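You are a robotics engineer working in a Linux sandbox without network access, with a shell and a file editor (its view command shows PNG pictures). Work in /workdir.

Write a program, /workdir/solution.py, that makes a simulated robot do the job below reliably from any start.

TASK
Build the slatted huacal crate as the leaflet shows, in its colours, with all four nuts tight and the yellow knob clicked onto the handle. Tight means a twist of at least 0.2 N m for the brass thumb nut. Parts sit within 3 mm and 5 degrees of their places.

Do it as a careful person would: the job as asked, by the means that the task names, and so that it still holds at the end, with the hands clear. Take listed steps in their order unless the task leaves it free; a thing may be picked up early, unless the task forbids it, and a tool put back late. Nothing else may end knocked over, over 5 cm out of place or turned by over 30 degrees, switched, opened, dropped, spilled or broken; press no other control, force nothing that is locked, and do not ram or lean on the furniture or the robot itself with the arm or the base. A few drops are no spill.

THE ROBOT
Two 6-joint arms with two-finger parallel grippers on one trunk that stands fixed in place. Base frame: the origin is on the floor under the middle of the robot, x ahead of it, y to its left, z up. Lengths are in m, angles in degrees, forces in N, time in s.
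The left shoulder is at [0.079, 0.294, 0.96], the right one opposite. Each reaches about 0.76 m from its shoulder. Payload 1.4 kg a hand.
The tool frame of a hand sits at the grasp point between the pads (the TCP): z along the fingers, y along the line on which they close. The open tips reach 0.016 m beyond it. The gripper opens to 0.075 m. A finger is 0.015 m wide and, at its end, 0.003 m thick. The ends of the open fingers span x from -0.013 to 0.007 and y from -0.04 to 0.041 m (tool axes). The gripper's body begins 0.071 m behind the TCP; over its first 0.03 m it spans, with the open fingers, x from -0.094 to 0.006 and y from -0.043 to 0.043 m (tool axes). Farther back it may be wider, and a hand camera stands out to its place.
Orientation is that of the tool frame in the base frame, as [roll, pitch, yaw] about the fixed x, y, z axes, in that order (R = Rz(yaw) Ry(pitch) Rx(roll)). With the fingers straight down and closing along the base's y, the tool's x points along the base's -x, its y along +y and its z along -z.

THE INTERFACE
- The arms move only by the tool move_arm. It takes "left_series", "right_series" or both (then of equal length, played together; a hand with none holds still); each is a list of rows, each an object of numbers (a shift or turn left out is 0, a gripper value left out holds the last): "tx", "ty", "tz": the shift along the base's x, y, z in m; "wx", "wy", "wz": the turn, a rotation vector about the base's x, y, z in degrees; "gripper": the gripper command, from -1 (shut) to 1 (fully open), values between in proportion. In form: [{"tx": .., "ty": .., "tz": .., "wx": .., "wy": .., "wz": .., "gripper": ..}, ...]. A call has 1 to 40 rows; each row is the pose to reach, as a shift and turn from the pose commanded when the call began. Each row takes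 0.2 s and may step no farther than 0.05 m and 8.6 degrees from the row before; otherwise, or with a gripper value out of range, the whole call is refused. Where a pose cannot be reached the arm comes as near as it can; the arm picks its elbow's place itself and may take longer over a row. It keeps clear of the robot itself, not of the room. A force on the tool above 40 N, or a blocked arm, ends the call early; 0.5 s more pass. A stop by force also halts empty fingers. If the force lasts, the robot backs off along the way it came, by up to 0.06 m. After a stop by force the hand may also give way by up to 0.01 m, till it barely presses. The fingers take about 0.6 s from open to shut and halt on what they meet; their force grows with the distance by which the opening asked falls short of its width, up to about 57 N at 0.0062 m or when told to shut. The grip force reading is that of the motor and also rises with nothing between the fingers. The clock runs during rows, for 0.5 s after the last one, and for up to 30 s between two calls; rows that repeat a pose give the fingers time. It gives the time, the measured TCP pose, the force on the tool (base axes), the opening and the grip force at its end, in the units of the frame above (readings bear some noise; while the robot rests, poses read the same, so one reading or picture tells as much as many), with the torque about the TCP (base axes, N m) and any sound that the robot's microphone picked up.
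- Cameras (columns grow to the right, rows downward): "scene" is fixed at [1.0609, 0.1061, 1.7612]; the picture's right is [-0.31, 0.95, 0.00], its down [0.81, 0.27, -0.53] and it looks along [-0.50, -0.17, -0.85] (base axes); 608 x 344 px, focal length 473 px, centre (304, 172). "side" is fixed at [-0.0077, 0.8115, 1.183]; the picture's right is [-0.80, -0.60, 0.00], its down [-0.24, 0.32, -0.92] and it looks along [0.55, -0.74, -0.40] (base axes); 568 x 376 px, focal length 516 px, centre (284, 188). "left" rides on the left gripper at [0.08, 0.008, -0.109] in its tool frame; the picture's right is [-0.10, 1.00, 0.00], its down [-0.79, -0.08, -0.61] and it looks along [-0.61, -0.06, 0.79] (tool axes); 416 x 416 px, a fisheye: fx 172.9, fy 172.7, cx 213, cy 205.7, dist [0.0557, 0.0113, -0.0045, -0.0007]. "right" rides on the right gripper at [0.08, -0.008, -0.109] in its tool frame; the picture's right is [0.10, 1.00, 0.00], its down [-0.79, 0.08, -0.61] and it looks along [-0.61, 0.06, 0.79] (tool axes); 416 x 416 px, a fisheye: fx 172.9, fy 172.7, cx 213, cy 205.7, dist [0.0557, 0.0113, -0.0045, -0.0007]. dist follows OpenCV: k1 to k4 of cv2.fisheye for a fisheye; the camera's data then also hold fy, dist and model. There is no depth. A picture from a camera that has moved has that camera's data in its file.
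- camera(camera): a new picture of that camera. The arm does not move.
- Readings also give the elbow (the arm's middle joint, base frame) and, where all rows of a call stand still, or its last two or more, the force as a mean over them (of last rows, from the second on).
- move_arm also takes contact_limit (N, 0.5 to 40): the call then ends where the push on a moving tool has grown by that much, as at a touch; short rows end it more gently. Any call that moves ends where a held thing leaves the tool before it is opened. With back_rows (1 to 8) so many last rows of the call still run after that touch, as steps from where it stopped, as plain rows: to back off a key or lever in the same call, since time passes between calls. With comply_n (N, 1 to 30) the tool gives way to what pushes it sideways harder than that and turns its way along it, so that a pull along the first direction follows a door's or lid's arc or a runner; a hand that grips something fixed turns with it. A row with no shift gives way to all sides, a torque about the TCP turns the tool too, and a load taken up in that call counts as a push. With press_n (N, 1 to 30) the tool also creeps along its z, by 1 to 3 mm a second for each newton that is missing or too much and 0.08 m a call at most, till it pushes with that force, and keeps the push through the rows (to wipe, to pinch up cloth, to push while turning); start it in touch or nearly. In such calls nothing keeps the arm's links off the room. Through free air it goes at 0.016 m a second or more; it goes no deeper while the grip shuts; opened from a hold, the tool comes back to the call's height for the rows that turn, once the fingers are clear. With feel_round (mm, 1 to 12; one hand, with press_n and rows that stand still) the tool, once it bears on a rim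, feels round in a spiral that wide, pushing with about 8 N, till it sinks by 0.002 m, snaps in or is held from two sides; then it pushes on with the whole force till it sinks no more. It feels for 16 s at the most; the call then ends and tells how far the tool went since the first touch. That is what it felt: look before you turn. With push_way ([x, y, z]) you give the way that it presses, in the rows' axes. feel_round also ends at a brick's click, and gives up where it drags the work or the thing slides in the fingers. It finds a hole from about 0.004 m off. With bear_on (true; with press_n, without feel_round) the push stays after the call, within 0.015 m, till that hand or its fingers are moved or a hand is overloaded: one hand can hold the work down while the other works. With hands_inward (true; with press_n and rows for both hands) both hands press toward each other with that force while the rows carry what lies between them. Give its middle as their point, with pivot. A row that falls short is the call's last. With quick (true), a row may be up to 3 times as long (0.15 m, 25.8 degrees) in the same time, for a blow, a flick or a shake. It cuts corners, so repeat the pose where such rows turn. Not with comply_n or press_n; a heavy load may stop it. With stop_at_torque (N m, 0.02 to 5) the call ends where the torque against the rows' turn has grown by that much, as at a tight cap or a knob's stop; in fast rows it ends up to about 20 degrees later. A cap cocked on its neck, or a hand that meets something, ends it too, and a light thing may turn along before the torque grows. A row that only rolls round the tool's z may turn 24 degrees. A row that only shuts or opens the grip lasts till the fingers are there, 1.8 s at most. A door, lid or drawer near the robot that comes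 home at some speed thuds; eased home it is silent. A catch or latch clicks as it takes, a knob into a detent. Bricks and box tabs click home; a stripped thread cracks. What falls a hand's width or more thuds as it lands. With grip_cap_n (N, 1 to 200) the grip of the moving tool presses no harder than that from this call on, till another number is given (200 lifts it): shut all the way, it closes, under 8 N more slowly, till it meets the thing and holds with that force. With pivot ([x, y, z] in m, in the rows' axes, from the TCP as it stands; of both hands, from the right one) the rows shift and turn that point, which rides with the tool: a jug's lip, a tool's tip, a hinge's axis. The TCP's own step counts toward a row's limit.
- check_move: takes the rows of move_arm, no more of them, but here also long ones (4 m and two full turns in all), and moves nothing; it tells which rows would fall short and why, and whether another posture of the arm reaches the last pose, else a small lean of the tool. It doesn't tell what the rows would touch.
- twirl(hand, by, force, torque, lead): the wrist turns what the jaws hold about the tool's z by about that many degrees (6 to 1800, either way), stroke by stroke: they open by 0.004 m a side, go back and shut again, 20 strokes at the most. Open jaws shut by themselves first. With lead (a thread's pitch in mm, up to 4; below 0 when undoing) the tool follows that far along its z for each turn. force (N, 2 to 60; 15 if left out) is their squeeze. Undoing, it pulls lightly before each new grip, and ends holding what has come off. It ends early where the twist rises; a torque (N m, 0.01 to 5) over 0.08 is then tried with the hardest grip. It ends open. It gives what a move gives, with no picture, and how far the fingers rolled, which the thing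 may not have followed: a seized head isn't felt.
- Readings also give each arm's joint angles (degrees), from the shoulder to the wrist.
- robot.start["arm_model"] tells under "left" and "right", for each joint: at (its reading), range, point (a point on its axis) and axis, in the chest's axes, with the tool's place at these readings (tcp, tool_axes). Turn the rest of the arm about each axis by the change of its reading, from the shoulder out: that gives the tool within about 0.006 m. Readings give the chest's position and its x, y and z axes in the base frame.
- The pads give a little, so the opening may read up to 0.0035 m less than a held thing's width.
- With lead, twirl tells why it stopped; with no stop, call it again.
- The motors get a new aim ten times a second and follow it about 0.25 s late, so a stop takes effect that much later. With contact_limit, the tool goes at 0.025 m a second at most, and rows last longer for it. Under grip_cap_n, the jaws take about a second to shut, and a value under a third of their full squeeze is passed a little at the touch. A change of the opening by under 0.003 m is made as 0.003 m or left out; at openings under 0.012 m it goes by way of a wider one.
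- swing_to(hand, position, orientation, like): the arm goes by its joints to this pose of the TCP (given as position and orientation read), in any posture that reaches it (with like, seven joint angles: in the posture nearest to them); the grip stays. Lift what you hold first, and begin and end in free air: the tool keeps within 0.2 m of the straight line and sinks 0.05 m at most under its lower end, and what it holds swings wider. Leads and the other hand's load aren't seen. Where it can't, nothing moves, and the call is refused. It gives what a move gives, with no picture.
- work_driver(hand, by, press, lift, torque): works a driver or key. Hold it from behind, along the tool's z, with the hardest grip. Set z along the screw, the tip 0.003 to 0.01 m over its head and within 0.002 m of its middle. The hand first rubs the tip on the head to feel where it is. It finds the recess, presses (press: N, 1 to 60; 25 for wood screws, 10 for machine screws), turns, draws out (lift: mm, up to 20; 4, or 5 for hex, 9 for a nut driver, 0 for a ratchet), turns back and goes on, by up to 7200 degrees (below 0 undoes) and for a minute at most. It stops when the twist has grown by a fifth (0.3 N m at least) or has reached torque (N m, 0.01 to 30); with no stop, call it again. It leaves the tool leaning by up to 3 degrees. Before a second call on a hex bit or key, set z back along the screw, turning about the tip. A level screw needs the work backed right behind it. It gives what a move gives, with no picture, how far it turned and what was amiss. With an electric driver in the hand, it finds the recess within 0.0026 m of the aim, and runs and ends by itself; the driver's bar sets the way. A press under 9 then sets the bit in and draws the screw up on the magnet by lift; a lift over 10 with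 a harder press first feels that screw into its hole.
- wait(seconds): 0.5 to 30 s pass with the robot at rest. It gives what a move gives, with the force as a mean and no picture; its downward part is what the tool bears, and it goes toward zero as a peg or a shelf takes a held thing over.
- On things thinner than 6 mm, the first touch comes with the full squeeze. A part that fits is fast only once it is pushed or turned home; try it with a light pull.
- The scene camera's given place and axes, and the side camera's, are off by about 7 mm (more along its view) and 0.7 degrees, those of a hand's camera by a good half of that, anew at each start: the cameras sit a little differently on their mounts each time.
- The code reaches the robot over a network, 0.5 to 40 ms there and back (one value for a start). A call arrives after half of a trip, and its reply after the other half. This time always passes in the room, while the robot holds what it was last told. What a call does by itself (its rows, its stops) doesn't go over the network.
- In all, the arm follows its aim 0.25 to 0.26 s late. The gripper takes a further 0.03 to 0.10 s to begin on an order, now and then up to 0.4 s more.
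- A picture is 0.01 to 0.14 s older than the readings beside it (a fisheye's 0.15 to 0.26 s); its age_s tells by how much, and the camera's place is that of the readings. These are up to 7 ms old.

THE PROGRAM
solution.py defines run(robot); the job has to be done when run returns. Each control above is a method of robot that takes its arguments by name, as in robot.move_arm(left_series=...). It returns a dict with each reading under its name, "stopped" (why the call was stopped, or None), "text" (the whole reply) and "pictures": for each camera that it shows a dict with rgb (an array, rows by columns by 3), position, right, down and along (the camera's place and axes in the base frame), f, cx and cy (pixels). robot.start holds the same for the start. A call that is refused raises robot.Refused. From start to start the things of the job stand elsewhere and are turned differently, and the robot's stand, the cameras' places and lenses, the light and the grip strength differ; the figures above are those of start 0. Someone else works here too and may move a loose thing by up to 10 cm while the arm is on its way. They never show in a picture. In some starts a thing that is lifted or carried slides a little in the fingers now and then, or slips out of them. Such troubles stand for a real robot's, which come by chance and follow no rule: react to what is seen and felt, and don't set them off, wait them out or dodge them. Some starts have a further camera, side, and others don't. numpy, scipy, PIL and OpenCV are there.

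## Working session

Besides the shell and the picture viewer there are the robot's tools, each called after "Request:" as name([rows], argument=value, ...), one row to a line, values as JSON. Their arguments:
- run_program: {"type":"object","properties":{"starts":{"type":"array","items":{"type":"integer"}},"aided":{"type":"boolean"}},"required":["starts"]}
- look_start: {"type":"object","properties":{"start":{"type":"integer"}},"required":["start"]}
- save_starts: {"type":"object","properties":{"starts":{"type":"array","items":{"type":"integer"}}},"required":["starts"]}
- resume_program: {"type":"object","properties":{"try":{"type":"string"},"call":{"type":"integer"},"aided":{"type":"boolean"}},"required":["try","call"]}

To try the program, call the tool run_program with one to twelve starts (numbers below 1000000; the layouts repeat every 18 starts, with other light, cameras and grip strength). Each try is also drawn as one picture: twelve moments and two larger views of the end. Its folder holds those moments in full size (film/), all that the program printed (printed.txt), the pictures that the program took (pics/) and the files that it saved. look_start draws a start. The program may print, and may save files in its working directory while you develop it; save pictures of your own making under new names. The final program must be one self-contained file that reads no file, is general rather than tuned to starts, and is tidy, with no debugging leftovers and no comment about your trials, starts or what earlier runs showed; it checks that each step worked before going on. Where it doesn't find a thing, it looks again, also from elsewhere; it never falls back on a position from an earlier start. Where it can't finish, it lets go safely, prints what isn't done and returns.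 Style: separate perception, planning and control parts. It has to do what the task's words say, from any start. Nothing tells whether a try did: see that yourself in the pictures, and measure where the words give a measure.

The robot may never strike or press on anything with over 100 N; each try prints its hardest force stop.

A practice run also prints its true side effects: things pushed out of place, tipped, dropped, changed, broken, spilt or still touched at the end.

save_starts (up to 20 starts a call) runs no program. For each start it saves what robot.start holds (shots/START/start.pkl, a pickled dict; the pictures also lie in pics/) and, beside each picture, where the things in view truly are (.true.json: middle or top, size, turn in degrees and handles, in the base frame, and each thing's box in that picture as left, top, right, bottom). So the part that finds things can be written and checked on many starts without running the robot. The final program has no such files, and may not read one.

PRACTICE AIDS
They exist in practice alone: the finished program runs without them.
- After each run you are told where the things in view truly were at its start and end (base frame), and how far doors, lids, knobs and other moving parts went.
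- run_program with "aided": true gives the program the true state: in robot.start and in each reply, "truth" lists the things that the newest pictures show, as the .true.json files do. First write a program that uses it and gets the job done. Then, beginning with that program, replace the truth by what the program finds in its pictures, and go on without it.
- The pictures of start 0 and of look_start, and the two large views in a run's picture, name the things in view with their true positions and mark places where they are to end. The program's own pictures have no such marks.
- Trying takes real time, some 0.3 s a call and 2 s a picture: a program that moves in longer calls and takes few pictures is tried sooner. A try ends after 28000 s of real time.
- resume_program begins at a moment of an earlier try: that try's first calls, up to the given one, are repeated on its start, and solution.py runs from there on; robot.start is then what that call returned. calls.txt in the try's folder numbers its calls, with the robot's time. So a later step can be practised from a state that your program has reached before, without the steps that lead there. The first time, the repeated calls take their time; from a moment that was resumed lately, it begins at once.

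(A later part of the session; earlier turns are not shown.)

```bash
cd /workdir && ls -la . src exp tmp runs && wc -l src/*.py && cat src/a_geometry.py src/b_kinematics.py src/c_parts.py
```

```text
.:
total 88
drwxr-xr-x 10 agent agent  4096 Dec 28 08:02 .
drwxr-xr-x 22 root  root   4096 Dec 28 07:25 ..
drwxr-xr-x  2 agent agent  4096 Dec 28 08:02 __pycache__
drwxr-xr-x  2 agent agent  4096 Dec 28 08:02 exp
-rwxr-xr-x  1 agent agent   122 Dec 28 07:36 mk.sh
drwxr-xr-x  2 agent agent  4096 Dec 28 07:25 pics
drwxr-xr-x 15 agent agent  4096 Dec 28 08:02 runs
drwxr-xr-x 20 agent agent  4096 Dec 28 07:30 shots
-rw-r--r--  1 agent agent 33839 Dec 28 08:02 solution.py
drwxr-xr-x  2 agent agent  4096 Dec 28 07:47 src
drwxr-xr-x  3 agent agent  4096 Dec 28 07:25 start0
drwxr-xr-x  2 agent agent  4096 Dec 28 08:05 tmp
-rw-r--r--  1 agent agent   364 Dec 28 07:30 tools_view.py

exp:
total 36
drwxr-xr-x  2 agent agent 4096 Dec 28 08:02 .
drwxr-xr-x 10 agent agent 4096 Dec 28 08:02 ..
-rw-r--r--  1 agent agent  819 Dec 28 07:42 base.py
-rw-r--r--  1 agent agent 1651 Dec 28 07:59 crude.py
-rw-r--r--  1 agent agent  987 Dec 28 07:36 e1.py
-rw-r--r--  1 agent agent 1954 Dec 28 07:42 e2.py
-rw-r--r--  1 agent agent 3270 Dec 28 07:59 e3.py
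-rw-r--r--  1 agent agent  376 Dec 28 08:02 e4.py
-rw-r--r--  1 agent agent 2487 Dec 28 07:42 simple.py

runs:
total 60
drwxr-xr-x 15 agent agent 4096 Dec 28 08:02 .
drwxr-xr-x 10 agent agent 4096 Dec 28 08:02 ..
drwxr-xr-x  3 agent agent 4096 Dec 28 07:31 002_start4
drwxr-xr-x  4 agent agent 4096 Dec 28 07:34 003_start0
drwxr-xr-x  4 agent agent 4096 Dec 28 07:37 004_start1
drwxr-xr-x  4 agent agent 4096 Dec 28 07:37 004_start10
drwxr-xr-x  4 agent agent 4096 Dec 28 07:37 004_start3
drwxr-xr-x  4 agent agent 4096 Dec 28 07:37 004_start5
drwxr-xr-x  4 agent agent 4096 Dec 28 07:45 005_start10
drwxr-xr-x  4 agent agent 4096 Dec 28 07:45 005_start19
drwxr-xr-x  4 agent agent 4096 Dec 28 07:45 005_start3
drwxr-xr-x  4 agent agent 4096 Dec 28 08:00 006_start0
drwxr-xr-x  4 agent agent 4096 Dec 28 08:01 006_start1
drwxr-xr-x  4 agent agent 4096 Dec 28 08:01 006_start8
drwxr-xr-x  4 agent agent 4096 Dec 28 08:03 007_start19

src:
total 60
drwxr-xr-x  2 agent agent  4096 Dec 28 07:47 .
drwxr-xr-x 10 agent agent  4096 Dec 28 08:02 ..
-rw-r--r--  1 agent agent  1872 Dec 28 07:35 a_geometry.py
-rw-r--r--  1 agent agent  4275 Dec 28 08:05 b_kinematics.py
-rw-r--r--  1 agent agent  6049 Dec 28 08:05 c_parts.py
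-rw-r--r--  1 agent agent 16801 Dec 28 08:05 d_vision.py
-rw-r--r--  1 agent agent  8521 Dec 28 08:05 e_detect.py

tmp:
total 39480
drwxr-xr-x  2 agent agent     4096 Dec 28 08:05 .
drwxr-xr-x 10 agent agent     4096 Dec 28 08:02 ..
-rw-r--r--  1 agent agent  4072634 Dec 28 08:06 a.png
-rw-r--r--  1 agent agent  1592462 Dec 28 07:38 b.png
-rw-r--r--  1 agent agent 21000783 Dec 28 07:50 ba0.pkl
-rw-r--r--  1 agent agent     2060 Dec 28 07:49 ba0.py
-rw-r--r--  1 agent agent    41890 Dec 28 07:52 ba1.pkl
-rw-r--r--  1 agent agent     4400 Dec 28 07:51 ba1.py
-rw-r--r--  1 agent agent  1958192 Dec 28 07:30 c.png
-rw-r--r--  1 agent agent     2387 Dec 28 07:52 dev.py
-rw-r--r--  1 agent agent     8754 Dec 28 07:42 e1poses.pkl
-rw-r--r--  1 agent agent     2089 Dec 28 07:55 err.py
-rw-r--r--  1 agent agent     1004 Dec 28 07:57 f1.py
-rw-r--r--  1 agent agent     4062 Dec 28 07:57 f2.py
-rw-r--r--  1 agent agent      800 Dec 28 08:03 h1.py
-rw-r--r--  1 agent agent     1375 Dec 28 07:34 k.py
-rw-r--r--  1 agent agent     1227 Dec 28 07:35 k2.py
-rw-r--r--  1 agent agent     1062 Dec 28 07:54 lay.py
-rw-r--r--  1 agent agent      846 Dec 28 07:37 mont.py
-rw-r--r--  1 agent agent      641 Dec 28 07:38 rect.py
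-rw-r--r--  1 agent agent  2821604 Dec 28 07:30 scene0.png
-rw-r--r--  1 agent agent  2947060 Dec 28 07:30 scene1.png
-rw-r--r--  1 agent agent  2931345 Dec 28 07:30 side0.png
-rw-r--r--  1 agent agent  2940837 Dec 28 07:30 side1.png
-rw-r--r--  1 agent agent     1909 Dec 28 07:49 t1.py
-rw-r--r--  1 agent agent     1599 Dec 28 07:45 t2.py
-rw-r--r--  1 agent agent     1033 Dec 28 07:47 t3.py
-rw-r--r--  1 agent agent     1055 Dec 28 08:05 t4.py
-rw-r--r--  1 agent agent      584 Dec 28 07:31 tab.py
-rw-r--r--  1 agent agent     1094 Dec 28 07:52 z2.py
-rw-r--r--  1 agent agent     1869 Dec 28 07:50 zoom.py
   81 src/a_geometry.py
   95 src/b_kinematics.py
  140 src/c_parts.py
  332 src/d_vision.py
  161 src/e_detect.py
  809 total
import math

import cv2
import numpy as np
from scipy.optimize import least_squares
from scipy.spatial.transform import Rotation

# --------------------------------------------------------------------------------------
# Geometry
# --------------------------------------------------------------------------------------

UP = np.array([0.0, 0.0, 1.0])


def unit(v):
    v = np.asarray(v, float)
    return v / (np.linalg.norm(v, axis=-1, keepdims=True) + 1e-12)


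def rot(vector):
    """Rotation matrix of a rotation vector (radians)."""
    return cv2.Rodrigues(np.asarray(vector, float).reshape(3, 1))[0]


def rotvec(matrix):
    return Rotation.from_matrix(matrix[:3, :3]).as_rotvec()


def rot_x(a):
    return rot([a, 0.0, 0.0])


def rot_y(a):
    return rot([0.0, a, 0.0])


def rot_z(a):
    return rot([0.0, 0.0, a])


def pose(position=(0.0, 0.0, 0.0), rotation=None):
    T = np.eye(4)
    T[:3, 3] = position
    if rotation is not None:
        T[:3, :3] = rotation
    return T


def inv(T):
    return pose(-T[:3, :3].T @ T[:3, 3], T[:3, :3].T)


def apply(T, points):
    return np.asarray(points, float) @ T[:3, :3].T + T[:3, 3]


def shifted(T, shift):
    return pose(T[:3, 3] + shift, T[:3, :3])


def difference(A, B):
    """Shift and rotation vector, in the parent's axes, that take pose A to pose B."""
    return np.r_[B[:3, 3] - A[:3, 3], rotvec(B[:3, :3] @ A[:3, :3].T)]


def displaced(T, step):
    return pose(T[:3, 3] + step[:3], rot(step[3:]) @ T[:3, :3])


def yaw_of(T):
    return math.atan2(T[1, 0], T[0, 0])


def wrap(angle, period=2 * math.pi):
    return (angle + period / 2) % period - period / 2


def hand_rotation(heading, lean=0.0, bank=0.0):
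    """Fingers down, camera behind; they lean forward along the heading and bank to its left."""
    return rot_z(heading) @ rot_x(bank) @ rot_y(-lean) @ np.diag([-1.0, 1.0, -1.0])


# --------------------------------------------------------------------------------------
# Kinematics
# --------------------------------------------------------------------------------------

class Chain:
    """Closed-form kinematics of one arm. Angles: swing, shoulder, elbow, wrist, side, roll."""

    OFFSET, UPPER, FORE_X, FORE_Z, WRIST, TOOL_X, TOOL_Z = 0.02, 0.264, 0.245, 0.06, 0.074, 0.044, 0.1663
    LOW = np.radians([-140.0, -88.0, 16.0, -88.0, -88.0, -118.0])
    HIGH = np.radians([140.0, 118.0, 175.0, 88.0, 88.0, 118.0])

    def __init__(self, base, mirror):
        self.base = np.asarray(base, float)
        self.mirror = mirror

    def from_reading(self, angles):
        a = np.radians(angles)
        m = self.mirror
        return np.array([m * a[0], a[1], a[3], a[4], m * (a[5] - math.pi / 2), m * a[6]])

    def frames(self, q):
        """Points on the six axes, the axes, and the tool's pose."""
        R = rot_z(q[0])
        points, axes = [self.base], [UP]
        p = self.base + R[:, 0] * self.OFFSET
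        for angle, link in ((q[1], (0, 0, self.UPPER)), (q[2] - math.pi / 2, (self.FORE_X, 0, self.FORE_Z)),
                            (q[3] - math.pi / 2, (0, 0, -self.WRIST))):
            points.append(p)
            axes.append(R[:, 1])
            R = R @ rot_y(angle)
            p = p + R @ link
        points += [p, p]
        axes.append(-R[:, 0])
        R = R @ rot_x(-q[4])
        axes.append(-R[:, 2])
        R = R @ rot_z(-q[5]) @ np.diag([-1.0, 1.0, -1.0])
        return np.array(points), np.array(axes), pose(p + R @ (self.TOOL_X, 0, self.TOOL_Z), R)

    def forward(self, q):
        return self.frames(q)[2]

    def inverse(self, T):
        """Joint angles for poses (..., 4, 4), elbow up; NaN where the arm is too short."""
        x, z = T[..., :3, 0], T[..., :3, 2]
        w = T[..., :3, 3] - self.TOOL_X * x - self.TOOL_Z * z - self.base
        swing = np.arctan2(w[..., 1], w[..., 0])
        c, s = np.cos(swing), np.sin(swing)
        z_out, z_side, z_up = z[..., 0] * c + z[..., 1] * s, z[..., 1] * c - z[..., 0] * s, z[..., 2]
        pitch = np.arctan2(-z_out, -z_up)
        side = -np.arcsin(np.clip(z_side, -1, 1))
        hinge = np.stack([np.cos(pitch) * c, np.cos(pitch) * s, -np.sin(pitch)], -1)
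        roll = np.arctan2((hinge * T[..., :3, 1]).sum(-1), -(hinge * x).sum(-1))
        out = np.hypot(w[..., 0], w[..., 1]) - self.OFFSET + self.WRIST * np.sin(pitch)
        up = w[..., 2] + self.WRIST * np.cos(pitch)
        fore = math.hypot(self.FORE_X, self.FORE_Z)
        with np.errstate(invalid='ignore'):
            bend = np.arccos((out ** 2 + up ** 2 - self.UPPER ** 2 - fore ** 2) / (2 * self.UPPER * fore))
        shoulder = np.arctan2(out, up) - np.arctan2(fore * np.sin(bend), self.UPPER + fore * np.cos(bend))
        elbow = bend + math.atan2(self.FORE_Z, self.FORE_X)
        return np.stack([swing, shoulder, elbow, wrap(pitch + math.pi - shoulder - elbow), side, roll], -1)

    def margin(self, q):
        """Least distance (radians) of a joint from its end; negative where out of reach."""
        return np.nan_to_num(np.minimum(q - self.LOW, self.HIGH - q).min(-1), nan=-1.0)


class ArmModel:
    """Where the tool truly is for given joint readings: the chain and its calibration."""

    def __init__(self, side):
        self.sign = 1 if side == 'left' else -1
        self.chain = Chain((0.06, 0.3 * self.sign, 0.96), -self.sign)
        self.set_errors(np.zeros(12))

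    def set_errors(self, errors):
        """A shift and a turn of the arm's base, then the joints' offsets."""
        self.errors = errors
        self.base = displaced(pose(self.chain.base), errors[:6]) @ pose(-self.chain.base)
        self.drift = np.eye(4)

    def tool(self, q):
        return self.drift @ self.base @ self.chain.forward(q + self.errors[6:])

    def joints(self, T):
        return self.chain.inverse(inv(self.drift @ self.base) @ T) - self.errors[6:]

    def margin(self, T):
        return self.chain.margin(self.joints(T))

    def bearing(self, point):
        return math.atan2(point[1] - self.chain.base[1], point[0] - self.chain.base[0])

    def distance(self, point):
        return math.hypot(point[1] - self.chain.base[1], point[0] - self.chain.base[0])

# --------------------------------------------------------------------------------------
# The parts of the kit
# --------------------------------------------------------------------------------------

COLOUR = {'table': (105, 138, 130), 'wood': (213, 188, 129), 'red': (198, 73, 71), 'white': (246, 254, 242),
          'green': (88, 170, 92), 'blue': (55, 92, 154), 'steel': (120, 125, 115), 'thread': (190, 195, 195),
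          'brass': (195, 165, 55), 'yellow': (210, 190, 45), 'rod': (144, 103, 69)}

TABLE_Z = 0.74
SLAT_W, SLAT_H = 0.022, 0.014
POST_X, POST_Y, POST_R, POST_TOP, THREAD = 0.095, 0.062, 0.004, 0.126, 0.013
HOLE_R, SLAT_END = 0.0047, 0.013
DECK_TOP, DECK_H, DECK_RIM, PLANK_GAP = 0.015, 0.008, 0.011, 0.002
LUG_W, LUG_T, LUG_TOP, EYE_Z, EYE_R = 0.034, 0.014, 0.066, 0.05, 0.0068
NUT_R, NUT_H, NUT_BORE = 0.013, 0.013, 0.004
KNOB_R, KNOB_H, KNOB_CAP_R, KNOB_CAP_H = 0.0118, 0.0145, 0.009, 0.003
ROD_R, ROD_L, HEAD_R, HEAD_L, ROD_Z = 0.006, 0.232, 0.012, 0.016, 0.0173
REST_L, REST_W, REST_H, REST_BLOCK, REST_TOP = 0.156, 0.04, 0.004, 0.016, 0.018

KIT = {'floor': 1, 'short': 6, 'red': 2, 'white': 2, 'green': 2, 'blue': 2, 'nut': 4, 'rod': 1, 'knob': 1, 'rest': 1}
LAYERS = ('short', 'red', 'short', 'white', 'short', 'green', 'blue')
ROUND = ('nut', 'knob')
EDGE, HOLE, GROOVE = 0, 1, 2


class Shape:
    """Solids that hide things, and the points on their edges that a camera can follow."""

    def __init__(self):
        self.boxes, self.cylinders, self.holes, self._edges = [], [], [], []

    def line(self, a, b, faces, kind=EDGE, spacing=0.005):
        a, b = np.asarray(a, float), np.asarray(b, float)
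        n = max(1, round(float(np.linalg.norm(b - a)) / spacing))
        for t in (np.arange(n) + 0.5) / n:
            self._edges.append([*(a + t * (b - a)), *unit(b - a), *faces[0], *faces[1], kind])

    def circle(self, centre, axis, radius, kind, count):
        axis = np.asarray(axis, float)
        u = np.roll(np.abs(axis), 1)
        v = np.cross(axis, u)
        for a in (np.arange(count) + 0.5) * 2 * math.pi / count:
            out = u * math.cos(a) + v * math.sin(a)
            self._edges.append([*(centre + radius * out), *np.cross(out, axis), *axis,
                                *(axis if kind == HOLE else out), kind])

    def box(self, centre, size, colour, edges=True):
        centre, half, e = np.asarray(centre, float), np.asarray(size) / 2, np.eye(3)
        self.boxes.append((centre, half, COLOUR[colour]))
        for i, j, k in ((0, 1, 2), (1, 2, 0), (2, 0, 1)) if edges else ():
            for sj, sk in ((1, 1), (1, -1), (-1, 1), (-1, -1)):
                middle = centre + sj * half[j] * e[j] + sk * half[k] * e[k]
                self.line(middle - half[i] * e[i], middle + half[i] * e[i], (sj * e[j], sk * e[k]))

    def cylinder(self, centre, axis, radius, length, colour, rims=(1, -1), spacing=0.005):
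        centre, axis = np.asarray(centre, float), np.asarray(axis, float)
        self.cylinders.append((centre, axis, radius, length / 2, COLOUR[colour], max(2, round(length / spacing))))
        for end in rims:
            self.circle(centre + end * axis * length / 2, end * axis, radius, EDGE, 12 if radius < 0.007 else 24)

    def hole(self, centre, axis, radius):
        self.holes.append((np.asarray(centre, float), np.asarray(axis, float), radius))
        self.circle(np.asarray(centre, float), axis, radius, HOLE, 16)

    def done(self):
        self.edges = np.array(self._edges)
        self.radius = np.linalg.norm(self.edges[:, :3], axis=1).max()
        return self


def slat_shape(half_span, colour, lug=False):
    s = Shape()
    s.box((0, 0, SLAT_H / 2), (2 * (half_span + SLAT_END), SLAT_W, SLAT_H), colour)
    for end in (1, -1):
        s.hole((end * half_span, 0, SLAT_H), UP, HOLE_R)
    if lug:
        s.box((0, 0, (SLAT_H + LUG_TOP) / 2), (LUG_W, LUG_T, LUG_TOP - SLAT_H), colour)
        for face in (1, -1):
            s.hole((0, face * LUG_T / 2, EYE_Z), (0, face, 0), EYE_R)
    return s.done()


def floor_shape():
    s = Shape()
    length, width = 2 * (POST_X + DECK_RIM), 2 * (POST_Y + DECK_RIM)
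    s.box((0, 0, DECK_TOP - DECK_H / 2), (length, width, DECK_H), 'wood')
    for k in (-1.5, -0.5, 0.5, 1.5):
        y = k * (width + PLANK_GAP) / 5
        s.line((-length / 2, y, DECK_TOP), (length / 2, y, DECK_TOP), (UP, UP), GROOVE, 0.008)
    shaft = POST_TOP - THREAD - DECK_TOP
    for x in (POST_X, -POST_X):
        for y in (POST_Y, -POST_Y):
            s.cylinder((x, y, DECK_TOP + shaft / 2), UP, POST_R, shaft, 'steel', ())
            s.cylinder((x, y, POST_TOP - THREAD / 2), UP, POST_R, THREAD, 'thread', (), 0.003)
    return s.done()


def nut_shape():
    s = Shape()
    s.cylinder((0, 0, NUT_H / 2), UP, NUT_R, NUT_H, 'brass')
    s.hole((0, 0, NUT_H), UP, NUT_BORE)
    return s.done()


def knob_shape():
    s = Shape()
    s.cylinder((0, 0, KNOB_H / 2), UP, KNOB_R, KNOB_H, 'yellow')
    s.cylinder((0, 0, KNOB_H + KNOB_CAP_H / 2), UP, KNOB_CAP_R, KNOB_CAP_H, 'yellow', ())
    return s.done()


def rod_shape():
    """Along x, the tip ahead."""
    s = Shape()
    s.cylinder((HEAD_L / 2, 0, ROD_Z), (1, 0, 0), ROD_R, ROD_L - HEAD_L, 'rod', (1,))
    s.cylinder(((HEAD_L - ROD_L) / 2, 0, ROD_Z), (1, 0, 0), HEAD_R, HEAD_L, 'rod', spacing=0.003)
    return s.done()


def rest_shape():
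    s = Shape()
    s.box((0, 0, REST_H / 2), (REST_L, REST_W, REST_H), 'wood')
    cheek = REST_W / 2 - ROD_R - 0.001
    for x in (1, -1):
        for y in (1, -1):
            s.box((x * (REST_L - REST_BLOCK) / 2, y * (REST_W - cheek) / 2, (REST_H + REST_TOP) / 2),
                  (REST_BLOCK, cheek, REST_TOP - REST_H), 'wood')
    return s.done()


def kit_shapes():
    shapes = {colour: slat_shape(POST_X, colour) for colour in ('red', 'white', 'green')}
    shapes.update(short=slat_shape(POST_Y, 'wood'), blue=slat_shape(POST_Y, 'blue', True), floor=floor_shape(),
                  nut=nut_shape(), knob=knob_shape(), rod=rod_shape(), rest=rest_shape())
    return shapes


SHAPES = kit_shapes()
```

```bash
cd /workdir && cat src/d_vision.py src/e_detect.py
```

```text
# --------------------------------------------------------------------------------------
# Perception: cameras and fitting shapes to pictures
# --------------------------------------------------------------------------------------

LUMA = np.array([0.299, 0.587, 0.114], np.float32)


class View:
    """One picture, its lens, and the camera's pose as given and as found."""

    def __init__(self, picture):
        self.rgb = np.asarray(picture['rgb'], np.float32)
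        self.focal = np.array([picture['f'], picture.get('fy', picture['f'])])
        self.centre = np.array([picture['cx'], picture['cy']]) - 0.5
        self.dist = np.asarray(picture['dist']) if picture.get('model') == 'fisheye' else None
        u, _, vt = np.linalg.svd(np.column_stack([picture['right'], picture['down'], picture['along']]))
        self.given = pose(picture['position'], u @ vt)
        self.pose = self.given.copy()
        h, w = self.rgb.shape[:2]
        self.usable = np.zeros((h, w), np.uint8)
        self.usable[3:-3, 3:-3] = 1
        if self.dist is not None:
            v, u = np.mgrid[:h, :w]
            self.usable[np.hypot(u - self.centre[0], v - self.centre[1]) > 0.485 * w] = 0
        self._balance()

    def _balance(self):
        """Take out brightness and colour cast: the table top gets its nominal colour."""
        x, y = np.mgrid[0.25:0.8:0.01, -0.65:0.65:0.01].reshape(2, -1)
        uv = self.pixels(np.column_stack([x, y, np.full(len(x), TABLE_Z)]))
        colours = self.sample(uv)[self.sees(uv)]
        r, g, b = colours.T
        colours = colours[(g > 1.1 * r) & (b > 0.78 * g) & (b < 1.08 * g) & (g > 45)]
        gain = COLOUR['table'] / np.median(colours, 0) if len(colours) > 30 else np.ones(3)
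        self.ceiling = float(252 * gain.min())
        self.rgb = np.minimum(self.rgb * gain.astype(np.float32), self.ceiling)

    def _bend(self, theta):
        return theta * np.polyval(np.r_[self.dist[::-1], 1.0], theta * theta)

    def project(self, p):
        """Pixels of points given in the camera's frame."""
        if self.dist is None:
            return self.centre + self.focal * p[..., :2] / np.maximum(p[..., 2:], 1e-3)
        r = np.hypot(p[..., :1], p[..., 1:2]) + 1e-12
        return self.centre + self.focal * p[..., :2] * (self._bend(np.minimum(np.arctan2(r, p[..., 2:]), 1.5)) / r)

    def pixels(self, points):
        return self.project(apply(inv(self.pose), points))

    def slopes(self, p):
        """Pixels, and how they move with the points (camera's frame)."""
        uv = self.project(p)
        return uv, np.stack([(self.project(p + 1e-5 * e) - uv) / 1e-5 for e in np.eye(3)], -1)

    def rays(self, uv):
        """Directions in the base frame."""
        xy = (np.asarray(uv, float) - self.centre) / self.focal
        if self.dist is None:
            d = unit(np.concatenate([xy, np.ones_like(xy[..., :1])], -1))
        else:
            r = np.linalg.norm(xy, axis=-1, keepdims=True) + 1e-12
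            grid = np.linspace(0, 1.5, 600)
            theta = np.interp(r, self._bend(grid), grid)
            d = np.concatenate([xy / r * np.sin(theta), np.cos(theta)], -1)
        return d @ self.pose[:3, :3].T

    def on_plane(self, uv, z):
        d = self.rays(uv)
        return self.pose[:3, 3] + d * ((z - self.pose[2, 3]) / np.minimum(d[..., 2:], -1e-3))

    def sees(self, uv):
        h, w = self.usable.shape
        ij = np.rint(uv).astype(int)
        return self.usable[np.clip(ij[..., 1], 0, h - 1), np.clip(ij[..., 0], 0, w - 1)] > 0

    def sample(self, uv, image=None):
        image = self.rgb if image is None else image
        grid = np.asarray(uv, np.float32).reshape(uv.shape[0], -1, 2)
        values = cv2.remap(image, grid, None, cv2.INTER_LINEAR, borderMode=cv2.BORDER_REPLICATE)
        return values.reshape(uv.shape[:-1] + image.shape[2:])


class Body:
    """A part and where it is believed to be. Its freedoms are given in its own axes."""

    def __init__(self, kind, T, shape=None):
        self.kind, self.shape, self.pose = kind, shape or SHAPES[kind], T
        self.doubt = np.zeros(6)

    def may_slide(self, distance, angle):
        self.doubt = np.array([distance, distance, 0.0, 0.0, 0.0, 0.0 if self.kind in ROUND else angle])
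        return self

    @property
    def position(self):
        return self.pose[:3, 3]


def cast(origin, rays, bodies):
    """What each ray meets first: distance, a number for the face, the colour expected, the body."""
    n = len(rays)
    depth = (TABLE_Z - origin[2]) / np.minimum(rays[:, 2], -1e-3)
    face, owner = np.zeros(n, int), np.full(n, -1)
    colour = np.tile(np.array(COLOUR['table'], float), (n, 1))
    number = 0
    for index, body in enumerate(bodies):
        R, towards = body.pose[:3, :3], body.position - origin
        near = np.flatnonzero(towards @ towards - np.maximum(rays @ towards, 0) ** 2 < (body.shape.radius + 0.003) ** 2)
        if not len(near):
            continue
        o, d = -towards @ R, rays[near] @ R
        d[d == 0] = 1e-9

        def enter(hit, t, normal, side, paint):
            hit = hit & (t > 0) & (t < depth[near])
            i = near[hit]
            depth[i], face[i], owner[i] = t[hit], number + side[hit], index
            colour[i] = np.outer(0.55 + 0.45 * np.maximum(normal[hit] @ R[2], 0), paint)

        for centre, half, paint in body.shape.boxes:
            middle, spread = (centre - o) / d, half / np.abs(d)
            side = (middle - spread).argmax(1)
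            t = (middle - spread).max(1)
            number += 4
            enter(t < (middle + spread).min(1), t, -np.eye(3)[side] * np.sign(d), side, paint)
        for centre, axis, radius, half, paint, _ in body.shape.cylinders:
            oa, da = (o - centre) @ axis, d @ axis
            op, dp = o - centre - oa * axis, d - np.outer(da, axis)
            a, b = 1 - da * da + 1e-12, dp @ op
            square = b * b - a * (op @ op - radius ** 2)
            root = np.sqrt(np.maximum(square, 0))
            wall, cap = (-b - root) / a, -oa / da - half / np.abs(da)
            t, side = np.maximum(wall, cap), (cap > wall).astype(int)
            normal = np.where(side[:, None], -np.outer(np.sign(da), axis), (op + t[:, None] * dp) / radius)
            number += 4
            enter((square > 0) & (t < np.minimum((root - b) / a, -oa / da + half / np.abs(da))), t, normal, side, paint)
        for centre, axis, radius in body.shape.holes:
            offset = o + depth[near, None] * d - centre
            i = near[(owner[near] == index) & (np.abs(offset @ axis) < 1e-4) & ((offset ** 2).sum(1) < radius ** 2)]
            number += 1
            face[i] = -number
            colour[i] *= 0.25
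    return depth, face, colour, owner


def edge_points(body, eye):
    """Points (body's frame), tangents and kinds of the edges that face a camera at eye."""
    eye = apply(inv(body.pose), eye)
    e = body.shape.edges
    sight = unit(eye - e[:, :3])
    facing = np.maximum((sight * e[:, 6:9]).sum(1), (sight * e[:, 9:12]).sum(1))
    e = e[facing > np.where(e[:, 12] == EDGE, 0.05, 0.25)]
    points, tangents, kinds = [e[:, :3]], [e[:, 3:6]], [e[:, 12]]
    for centre, axis, radius, half, _, count in body.shape.cylinders:
        out = eye - centre - ((eye - centre) @ axis) * axis
        c = radius / np.linalg.norm(out)
        if c < 0.8:
            along = centre + np.outer((2 * np.arange(count) + 1 - count) * half / count, axis)
            for side in (1, -1):
                points.append(along + radius * (c * unit(out) + side * math.sqrt(1 - c * c) * np.cross(axis, unit(out))))
                tangents.append(np.tile(axis, (count, 1)))
                kinds.append(np.full(count, EDGE))
    return np.vstack(points), np.vstack(tangents), np.concatenate(kinds).astype(int)


class Edges:
    """The edge points of some bodies that one view should show, and where it does show them."""

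    def __init__(self, view, bodies, others=()):
        self.view, self.bodies = view, bodies
        eye = view.pose[:3, 3]
        parts = [edge_points(b, eye) for b in bodies]
        self.owner = np.concatenate([np.full(len(p[0]), i) for i, p in enumerate(parts)])
        self.local, self.tangent, self.kind = (np.concatenate([p[k] for p in parts]) for k in range(3))
        self._keep(view.sees(view.pixels(self.points())))
        uv, normal = self._in_picture()
        probes = uv[:, None] + np.array([0, -0.7, 0.7, -2.8, 2.8])[:, None] * normal[:, None]
        depth, face, colour, _ = cast(eye, view.rays(probes).reshape(-1, 3), list(bodies) + list(others))
        depth, face, colour = depth.reshape(-1, 5), face.reshape(-1, 5), colour.reshape(-1, 5, 3)
        self.before, self.after = np.minimum(colour[:, 1], view.ceiling), np.minimum(colour[:, 2], view.ceiling)
        crowded = (face[:, 1] != face[:, 3]) | (face[:, 2] != face[:, 4])
        self.weight = np.where(self.kind == HOLE, 1.5, np.where(crowded, 0.35, 1.0))
        distance = np.linalg.norm(self.points() - eye, axis=1)
        contrast = np.linalg.norm(self.after - self.before, axis=1)
        self._keep((depth[:, 0] > distance - 0.0015) & (depth[:, 1:3].min(1) > distance - 0.008)
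                   & ((contrast > 25) | (self.kind == GROOVE)) & view.sees(probes[:, 3]) & view.sees(probes[:, 4]))

    def _keep(self, chosen):
        for name in ('owner', 'local', 'tangent', 'kind', 'before', 'after', 'weight'):
            if hasattr(self, name):
                setattr(self, name, getattr(self, name)[chosen])

    def _turned(self, vectors):
        return np.einsum('nij,nj->ni', np.array([b.pose[:3, :3] for b in self.bodies])[self.owner], vectors)

    def points(self):
        return self._turned(self.local) + np.array([b.position for b in self.bodies])[self.owner]

    def _in_picture(self):
        points = self.points()
        uv = self.view.pixels(points)
        along = unit(self.view.pixels(points + 1e-4 * self._turned(self.tangent)) - uv)
        return uv, along[:, ::-1] * (-1, 1)

    def search(self, reach):
        """Look up to reach pixels to each side of every point for the expected change of colour."""
        uv, self.normal = self._in_picture()
        self.target, self.found = uv, np.zeros(len(uv), bool)
        if not len(uv):
            return
        offsets = np.arange(-math.ceil(reach) - 2.5, math.ceil(reach) + 2.6, 0.5)
        line = uv[:, None] + offsets[:, None] * self.normal[:, None]
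        aside = 0.7 * (self.normal[:, ::-1] * (1, -1))[:, None]
        profile = sum(self.view.sample(line + k * aside) for k in (-1, 0, 1)) / 3
        change = self.after - self.before
        size = np.linalg.norm(change, axis=1, keepdims=True) + 1e-6
        step = profile[:, 5:-3] - profile[:, 3:-5] + 0.5 * (profile[:, 6:-2] - profile[:, 2:-6])
        response = (step * (change / size)[:, None]).sum(2) / (1.2 * size)
        luma = profile @ LUMA
        valley = (np.minimum(luma[:, :-8] + luma[:, 1:-7], luma[:, 8:] + luma[:, 7:-1]) / 2
                  - (luma[:, 3:-5] + 2 * luma[:, 4:-4] + luma[:, 5:-3]) / 4)
        groove = self.kind == GROOVE
        response[groove] = valley[groove] / 60
        offsets = offsets[5:-5]
        middle = response[:, 1:-1]
        peak = (middle >= response[:, :-2]) & (middle > response[:, 2:]) & self.view.sees(line[:, 5:-5])
        score = np.where(peak & (middle > 0.2), np.minimum(middle, 1.0) * np.exp(-0.7 * (offsets / reach) ** 2), 0)
        best, rows = score.argmax(1), np.arange(len(uv))
        a, b, c = (response[rows, best + k] for k in range(3))
        shift = offsets[best] + 0.25 * (a - c) / np.minimum(a - 2 * b + c, -1e-6)
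        self.found = score[rows, best] > 0
        self.target = uv + np.where(self.found, shift, 0)[:, None] * self.normal

    def equations(self):
        """Misfits in pixels, and their slopes by the camera's and the owner's own six freedoms."""
        view, T = self.view, self.view.pose
        p = apply(inv(T), self.points())
        uv, slopes = view.slopes(p)
        g = np.einsum('ni,nij->nj', self.normal, slopes)
        turns = np.array([b.pose[:3, :3] for b in self.bodies])[self.owner]
        h = np.einsum('nj,nji->ni', g @ T[:3, :3].T, turns)
        misfit = ((uv - self.target) * self.normal).sum(1)
        return misfit, -np.hstack([g, np.cross(p, g)]), np.hstack([h, np.cross(self.local, h)])

    def agreement(self, tolerance=1.0):
        """For each body: how many of its points fit, and how many should be seen."""
        good = self.found & (np.abs(self.equations()[0]) < tolerance) if len(self.owner) else self.found
        return (np.bincount(self.owner, good, len(self.bodies)), np.bincount(self.owner, None, len(self.bodies)))


def own_step(A, B):
    """The step in A's own axes that takes it to B."""
    return difference(np.eye(4), inv(A) @ B)


def fit(view, bodies, camera_doubt, reaches=(5, 3, 2, 1.5), others=(), edge_type=Edges):
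    """Move the camera and the bodies, each within its doubt, till the edges meet the picture."""
    movers = [view] + list(bodies)
    priors = [m.pose.copy() for m in movers]
    doubts = np.concatenate([camera_doubt] + [b.doubt for b in bodies])
    free = np.flatnonzero(doubts > 0)
    edges = None
    for round_, reach in enumerate(reaches):
        if round_ in (0, len(reaches) - 2):
            edges = edge_type(view, bodies, others)
        edges.search(reach)
        n = len(edges.owner)
        for scale in (0.6 * reach, 0.35 * reach, 0.3 * reach) if n else ():
            misfit, by_camera, by_body = edges.equations()
            J = np.zeros((n, len(doubts)))
            J[:, :6] = by_camera
            J[np.arange(n)[:, None], 6 * edges.owner[:, None] + 6 + np.arange(6)] = by_body
            J = J[:, free]
            weight = edges.found * edges.weight / (1 + (misfit / scale) ** 2) ** 2 / 0.7 ** 2
            strayed = np.concatenate([own_step(p, m.pose) for p, m in zip(priors, movers)])[free]
            information = J.T @ (J * weight[:, None]) + np.diag(doubts[free] ** -2.0)
            step = np.zeros(len(doubts))
            step[free] = -np.linalg.solve(information, J.T @ (weight * misfit) + strayed / doubts[free] ** 2)
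            for mover, s in zip(movers, step.reshape(-1, 6)):
                mover.pose = mover.pose @ pose(s[:3], rot(s[3:]))
    return edges



# --------------------------------------------------------------------------------------
# Perception: the hand in its own camera
# --------------------------------------------------------------------------------------

# A finger's outline (mm, from its pad): down its back, round the tip, up its inner edge.
FINGER_OUTLINE = np.array([(7.9, 19.0, -44.9), (8.0, 11.0, -26.3), (7.8, 6.3, -14.4), (7.6, 2.8, 6.2), (7.7, 1.7, 11.2),
                           (6.3, 0.8, 14.0), (4.3, 0.3, 15.1), (-5.0, 0.1, 14.8), (-18.0, -0.1, -1.3),
                           (-55.9, 2.4, -44.2)]) / 1000
FINGER_ROOT = np.array([(-90, 2, -62), (8, 3, -66), (9, 23.5, -66), (9, 23.5, -56)]) / 1000


def fingers(points, opening):
    """The points of one finger, on both fingers."""
    return [(points + (0, opening / 2, 0)) * (1, side, 1) for side in (1, -1)]


class FingerEdges(Edges):
    """The dark fingers against whatever lies behind them."""

    def __init__(self, view, bodies, others=()):
        self.view, self.bodies = view, bodies
        edges = bodies[0].shape.edges
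        self.local, self.tangent, self.kind = edges[:, :3], edges[:, 3:6], edges[:, 12].astype(int)
        self.owner, self.weight = np.zeros(len(edges), int), np.ones(len(edges))
        self.before, self.after = np.full((len(edges), 3), 45.0), np.full((len(edges), 3), 95.0)


def camera_mount(view, tool, opening):
    """The camera's true pose on the hand, from where its picture shows the open fingers."""
    shape = Shape()
    for outline, order in zip(fingers(FINGER_OUTLINE, opening), (1, -1)):
        for a, b in zip(outline[::order], outline[::order][1:]):
            shape.line(a, b, (UP, UP), spacing=0.0015)
    hand = Body('fingers', tool, shape.done())
    edges = fit(view, [hand], np.repeat([0.003, 0.005], 3), (9, 7, 5, 3, 2, 1.5), edge_type=FingerEdges)
    matched, expected = edges.agreement()
    return inv(tool) @ view.pose, matched[0] / expected[0]


def hide_gripper(view, tool, opening):
    """Mark the part of a hand camera's picture that the gripper covers."""
    mask = np.zeros_like(view.usable)
    palm = [(0.008, y, -0.054) for y in np.linspace(-0.045, 0.045, 7)] + [(0.03, 0.07, -0.16), (0.03, -0.07, -0.16)]
    for outline in fingers(np.vstack([FINGER_OUTLINE, FINGER_ROOT]), opening) + [np.array(palm)]:
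        cv2.fillPoly(mask, [np.rint(view.pixels(apply(tool, outline))).astype(np.int32)], 1)
    view.usable[cv2.dilate(mask, np.ones((5, 5))) > 0] = 0


# --------------------------------------------------------------------------------------
# Perception: finding parts by their colours
# --------------------------------------------------------------------------------------

# A typical colour, and the spread of log(R/G), log(B/G) and log(brightness) about it.
TINT = {'table': ((98, 128, 121), (0.07, 0.05, 0.3)), 'wood': ((208, 184, 124), (0.06, 0.08, 0.19)),
        'red': ((198, 76, 73), (0.24, 0.1, 0.24)), 'white': ((236, 246, 236), (0.06, 0.06, 0.16)),
        'green': ((84, 166, 92), (0.13, 0.15, 0.24)), 'blue': ((37, 64, 106), (0.12, 0.14, 0.45)),
        'rod': ((126, 88, 58), (0.09, 0.1, 0.28)), 'yellow': ((152, 131, 46), (0.1, 0.25, 0.45))}
CELL = 0.003


def tint_shares(view):
    """For each tint, how far each pixel belongs to it."""
    def features(rgb):
        c = np.log(rgb + np.float32(8))
        return c[..., 0] - c[..., 1], c[..., 2] - c[..., 1], np.log(rgb.sum(-1) / 3 + 1)

    if not hasattr(view, 'tints'):
        seen, likeness = features(view.rgb), {}
        for name, (colour, spreads) in TINT.items():
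            plain, bright = (features(np.minimum(np.float32(colour) * k, view.ceiling)) for k in (1.0, 1.25))
            lows, highs = np.minimum(plain, bright), np.maximum(plain, bright)
            highs[2] = plain[2]
            likeness[name] = np.exp(-0.5 * sum(((f - np.clip(f, low, high)) / np.float32(spread)) ** 2
                                               for f, low, high, spread in zip(seen, lows, highs, spreads)))
        total = sum(likeness.values()) + np.float32(0.004)
        view.tints = {name: value / total for name, value in likeness.items()}
    return view.tints


def grid(xs, ys):
    return [(x, y) for x in xs for y in ys]


def stencil(kind):
    """A lying part's tint and height, points that should show that tint, and points around that should not."""
    if kind == 'floor':
        x, y = POST_X + DECK_RIM, POST_Y + DECK_RIM
        inside = grid(np.linspace(0.01 - x, x - 0.01, 8), np.linspace(0.01 - y, y - 0.01, 5))
        outside = grid(np.linspace(-x, x, 8), (y + 0.012, -y - 0.012)) + grid((x + 0.012, -x - 0.012), np.linspace(-y, y, 6))
        return 'wood', DECK_TOP, inside, outside
    if kind in ROUND:
        ring = np.array([(math.cos(a), math.sin(a)) for a in np.arange(10) * math.pi / 5])
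        return 'yellow', NUT_H, 0.008 * ring, 0.024 * ring
    if kind == 'rod':
        end = ROD_L / 2 - 0.007
        inside = grid(np.linspace(-end, end, 14), (0,)) + grid((-end,), (0.007, -0.007))
        outside = grid(np.linspace(0.03 - end, end - 0.04, 6), (0.016, -0.016)) + grid((end, end - 0.01), (0.011, -0.011))
        return 'rod', ROD_Z + 0.002, inside, outside + grid((end + 0.018, -end - 0.022), (0, 0))
    if kind == 'rest':
        end = REST_L / 2 - 0.008
        outside = grid(np.linspace(-end, end, 6), (0.03, -0.03)) + grid((end + 0.022, -end - 0.022), (0.014, -0.014))
        return 'wood', 0.008, grid(np.linspace(-end, end, 10), (0.014, -0.014)), outside
    half = POST_Y if kind in ('short', 'blue') else POST_X
    inside = grid(np.linspace(0.01 - half, half - 0.01, 10), (0.004, -0.004)) + grid((half + 0.007, -half - 0.007), (0.005, -0.005))
    sides = (half, half - 0.015, 0.015 - half, -half) if kind == 'blue' else np.linspace(-half, half, 6)
    outside = grid(sides, (0.021, -0.021)) + grid((half + 0.024, -half - 0.024), (0.005, 0, -0.005))
    return 'wood' if kind == 'short' else kind, SLAT_H, inside, outside


def sightings(view, kind, reach, least=0.45):
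    """Rough poses, best first, at which the picture looks like a part of this kind on the table."""
    tint, height, inside, outside = stencil(kind)
    xs, ys = (a[np.abs(a - c) < reach + 0.13]
              for a, c in zip((np.arange(0.05, 0.98, CELL), np.arange(-0.92, 0.92, CELL)), view.pose[:2, 3]))
    x, y = np.meshgrid(xs, ys, indexing='ij')
    uv = view.pixels(np.stack([x, y, np.full(x.shape, TABLE_Z + height)], -1))
    seen = view.sees(uv).astype(np.float32)
    share = view.sample(uv, tint_shares(view)[tint]) * seen
    near = np.hypot(x - view.pose[0, 3], y - view.pose[1, 3]) < reach
    size, stride = (25, 3) if kind == 'floor' else (11, 2) if kind == 'rest' else (5, 1)
    chosen = near & (cv2.blur(share, (size, size)) > (0.3 if kind in ('rod', 'rest') else 0.45))
    centres = np.argwhere(chosen)
    centres = centres[(centres % stride == 0).all(1) & (centres.sum(1) % 2 == 0)]
    if not len(centres):
        return []
    pad = 50
    share, unseen = np.pad(share, pad), np.pad(1 - seen, pad, constant_values=1)
    spoil, width = (1.2 * share + 0.4 * unseen).ravel(), share.shape[1]
    yaws = np.radians(np.arange(0, 1 if kind in ROUND else 360 if kind == 'rod' else 180, 5))
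    places = (centres + pad) @ (width, 1)
    scores = np.zeros((len(yaws), len(centres)))
    for row, yaw in zip(scores, yaws):
        a, b = (np.rint(np.array(p) @ rot_z(yaw)[:2, :2].T / CELL).astype(int) @ (width, 1) for p in (inside, outside))
        row[:] = (share.ravel()[places + a[:, None]] + 0.3 * unseen.ravel()[places + a[:, None]]).mean(0)
        hopeful = row > least
        row[hopeful] -= spoil[places[hopeful] + b[:, None]].mean(0)
    best, found = scores.max(0), []
    room = (0.1, 0.1) if kind == 'floor' else (0.018, 0.018) if kind in ROUND else (0.06, 0.016)
    while best.max() > least and len(found) < KIT[kind] + 4:
        k = best.argmax()
        T = pose((xs[centres[k, 0]], ys[centres[k, 1]], TABLE_Z), rot_z(yaws[scores[:, k].argmax()]))
        found.append(T)
        best[(np.abs((centres - centres[k]) * CELL @ T[:2, :2]) < room).all(1)] = 0
    return found


def looks_right(view, body, others):
    """Whether the body shows its own colour, its holes are dark and, lying loose, it has the table around it."""
    tint, height, inside, outside = stencil(body.kind)
    eye = view.pose[:3, 3]

    def visible(points, owner):
        uv = view.pixels(apply(body.pose, points))
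        return uv[view.sees(uv) & (cast(eye, view.rays(uv), [body] + others)[3] == owner)]

    def level(points, z):
        return np.column_stack([points, np.full(len(points), z)])

    def mean(uv, image, default):
        return view.sample(uv, image).mean() if len(uv) else default

    shares, luma = tint_shares(view), view.rgb @ LUMA
    own = visible(level(inside, height), 0)
    if len(own) < 0.4 * len(inside) or mean(own, shares[tint], 0) < 0.5:
        return False
    if mean(visible(level(1.15 * np.array(outside), 0), -1), shares['table'], 1) < 0.35:
        return False
    holes = [centre for centre, axis, _ in body.shape.holes if axis[2]]
    if body.kind == 'knob':
        return mean(visible([(0, 0, KNOB_H + KNOB_CAP_H)], 0), luma, 0) > 0.93 * mean(own, luma, 0)
    return not holes or mean(visible(holes, 0), luma, math.inf) < 0.88 * max(mean(own, luma, 0), 90 * (tint == 'blue'))


def overlap(a, b):
    """Whether two lying parts would take up the same room."""
    if {a.kind, b.kind} == {'rod', 'rest'}:
        return False
    for one, other in ((a, b), (b, a)):
        points = apply(inv(other.pose) @ one.pose, np.pad(stencil(one.kind)[2], ((0, 0), (0, 1))))
        if (np.abs(points[:, :2]) < np.abs(other.shape.edges[:, :2]).max(0)).all(1).mean() > 0.25:
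            return True
    return False


def find(view, kinds, known=(), reach=0.42):
    """The parts of these kinds that lie on the table in this view, apart from the known ones."""
    rated = []
    for kind in kinds:
        for T in sightings(view, kind, reach):
            body = Body(kind, T).may_slide(0.008, 0.08)
            if not any(overlap(body, other) for other in known):
                matched, expected = fit(view, [body], np.zeros(6), (6, 3, 2, 1.5), known).agreement()
                if matched[0] > max(0.5 * expected[0], 12):
                    rated.append((matched[0] * (matched[0] / expected[0]) ** 2, body))
    found = []
    for _, body in sorted(rated, key=lambda pair: -pair[0]):
        if not any(overlap(body, other) for other in found) and looks_right(view, body, found + list(known)):
            found.append(body)
    return found


def level_camera(view):
    """Correct a camera's height and tilt by the slats in view, whose sizes are known."""
    slats = [Body(kind, T).may_slide(0.05, 0.15) for kind in dict.fromkeys(('floor',) + LAYERS)
             for T in sightings(view, kind, 0.35, 0.6)[:KIT[kind]]]
    if slats:
        fit(view, slats, np.repeat([0.012, 0.05], 3), (7, 6, 4, 3, 2, 1.5))
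```

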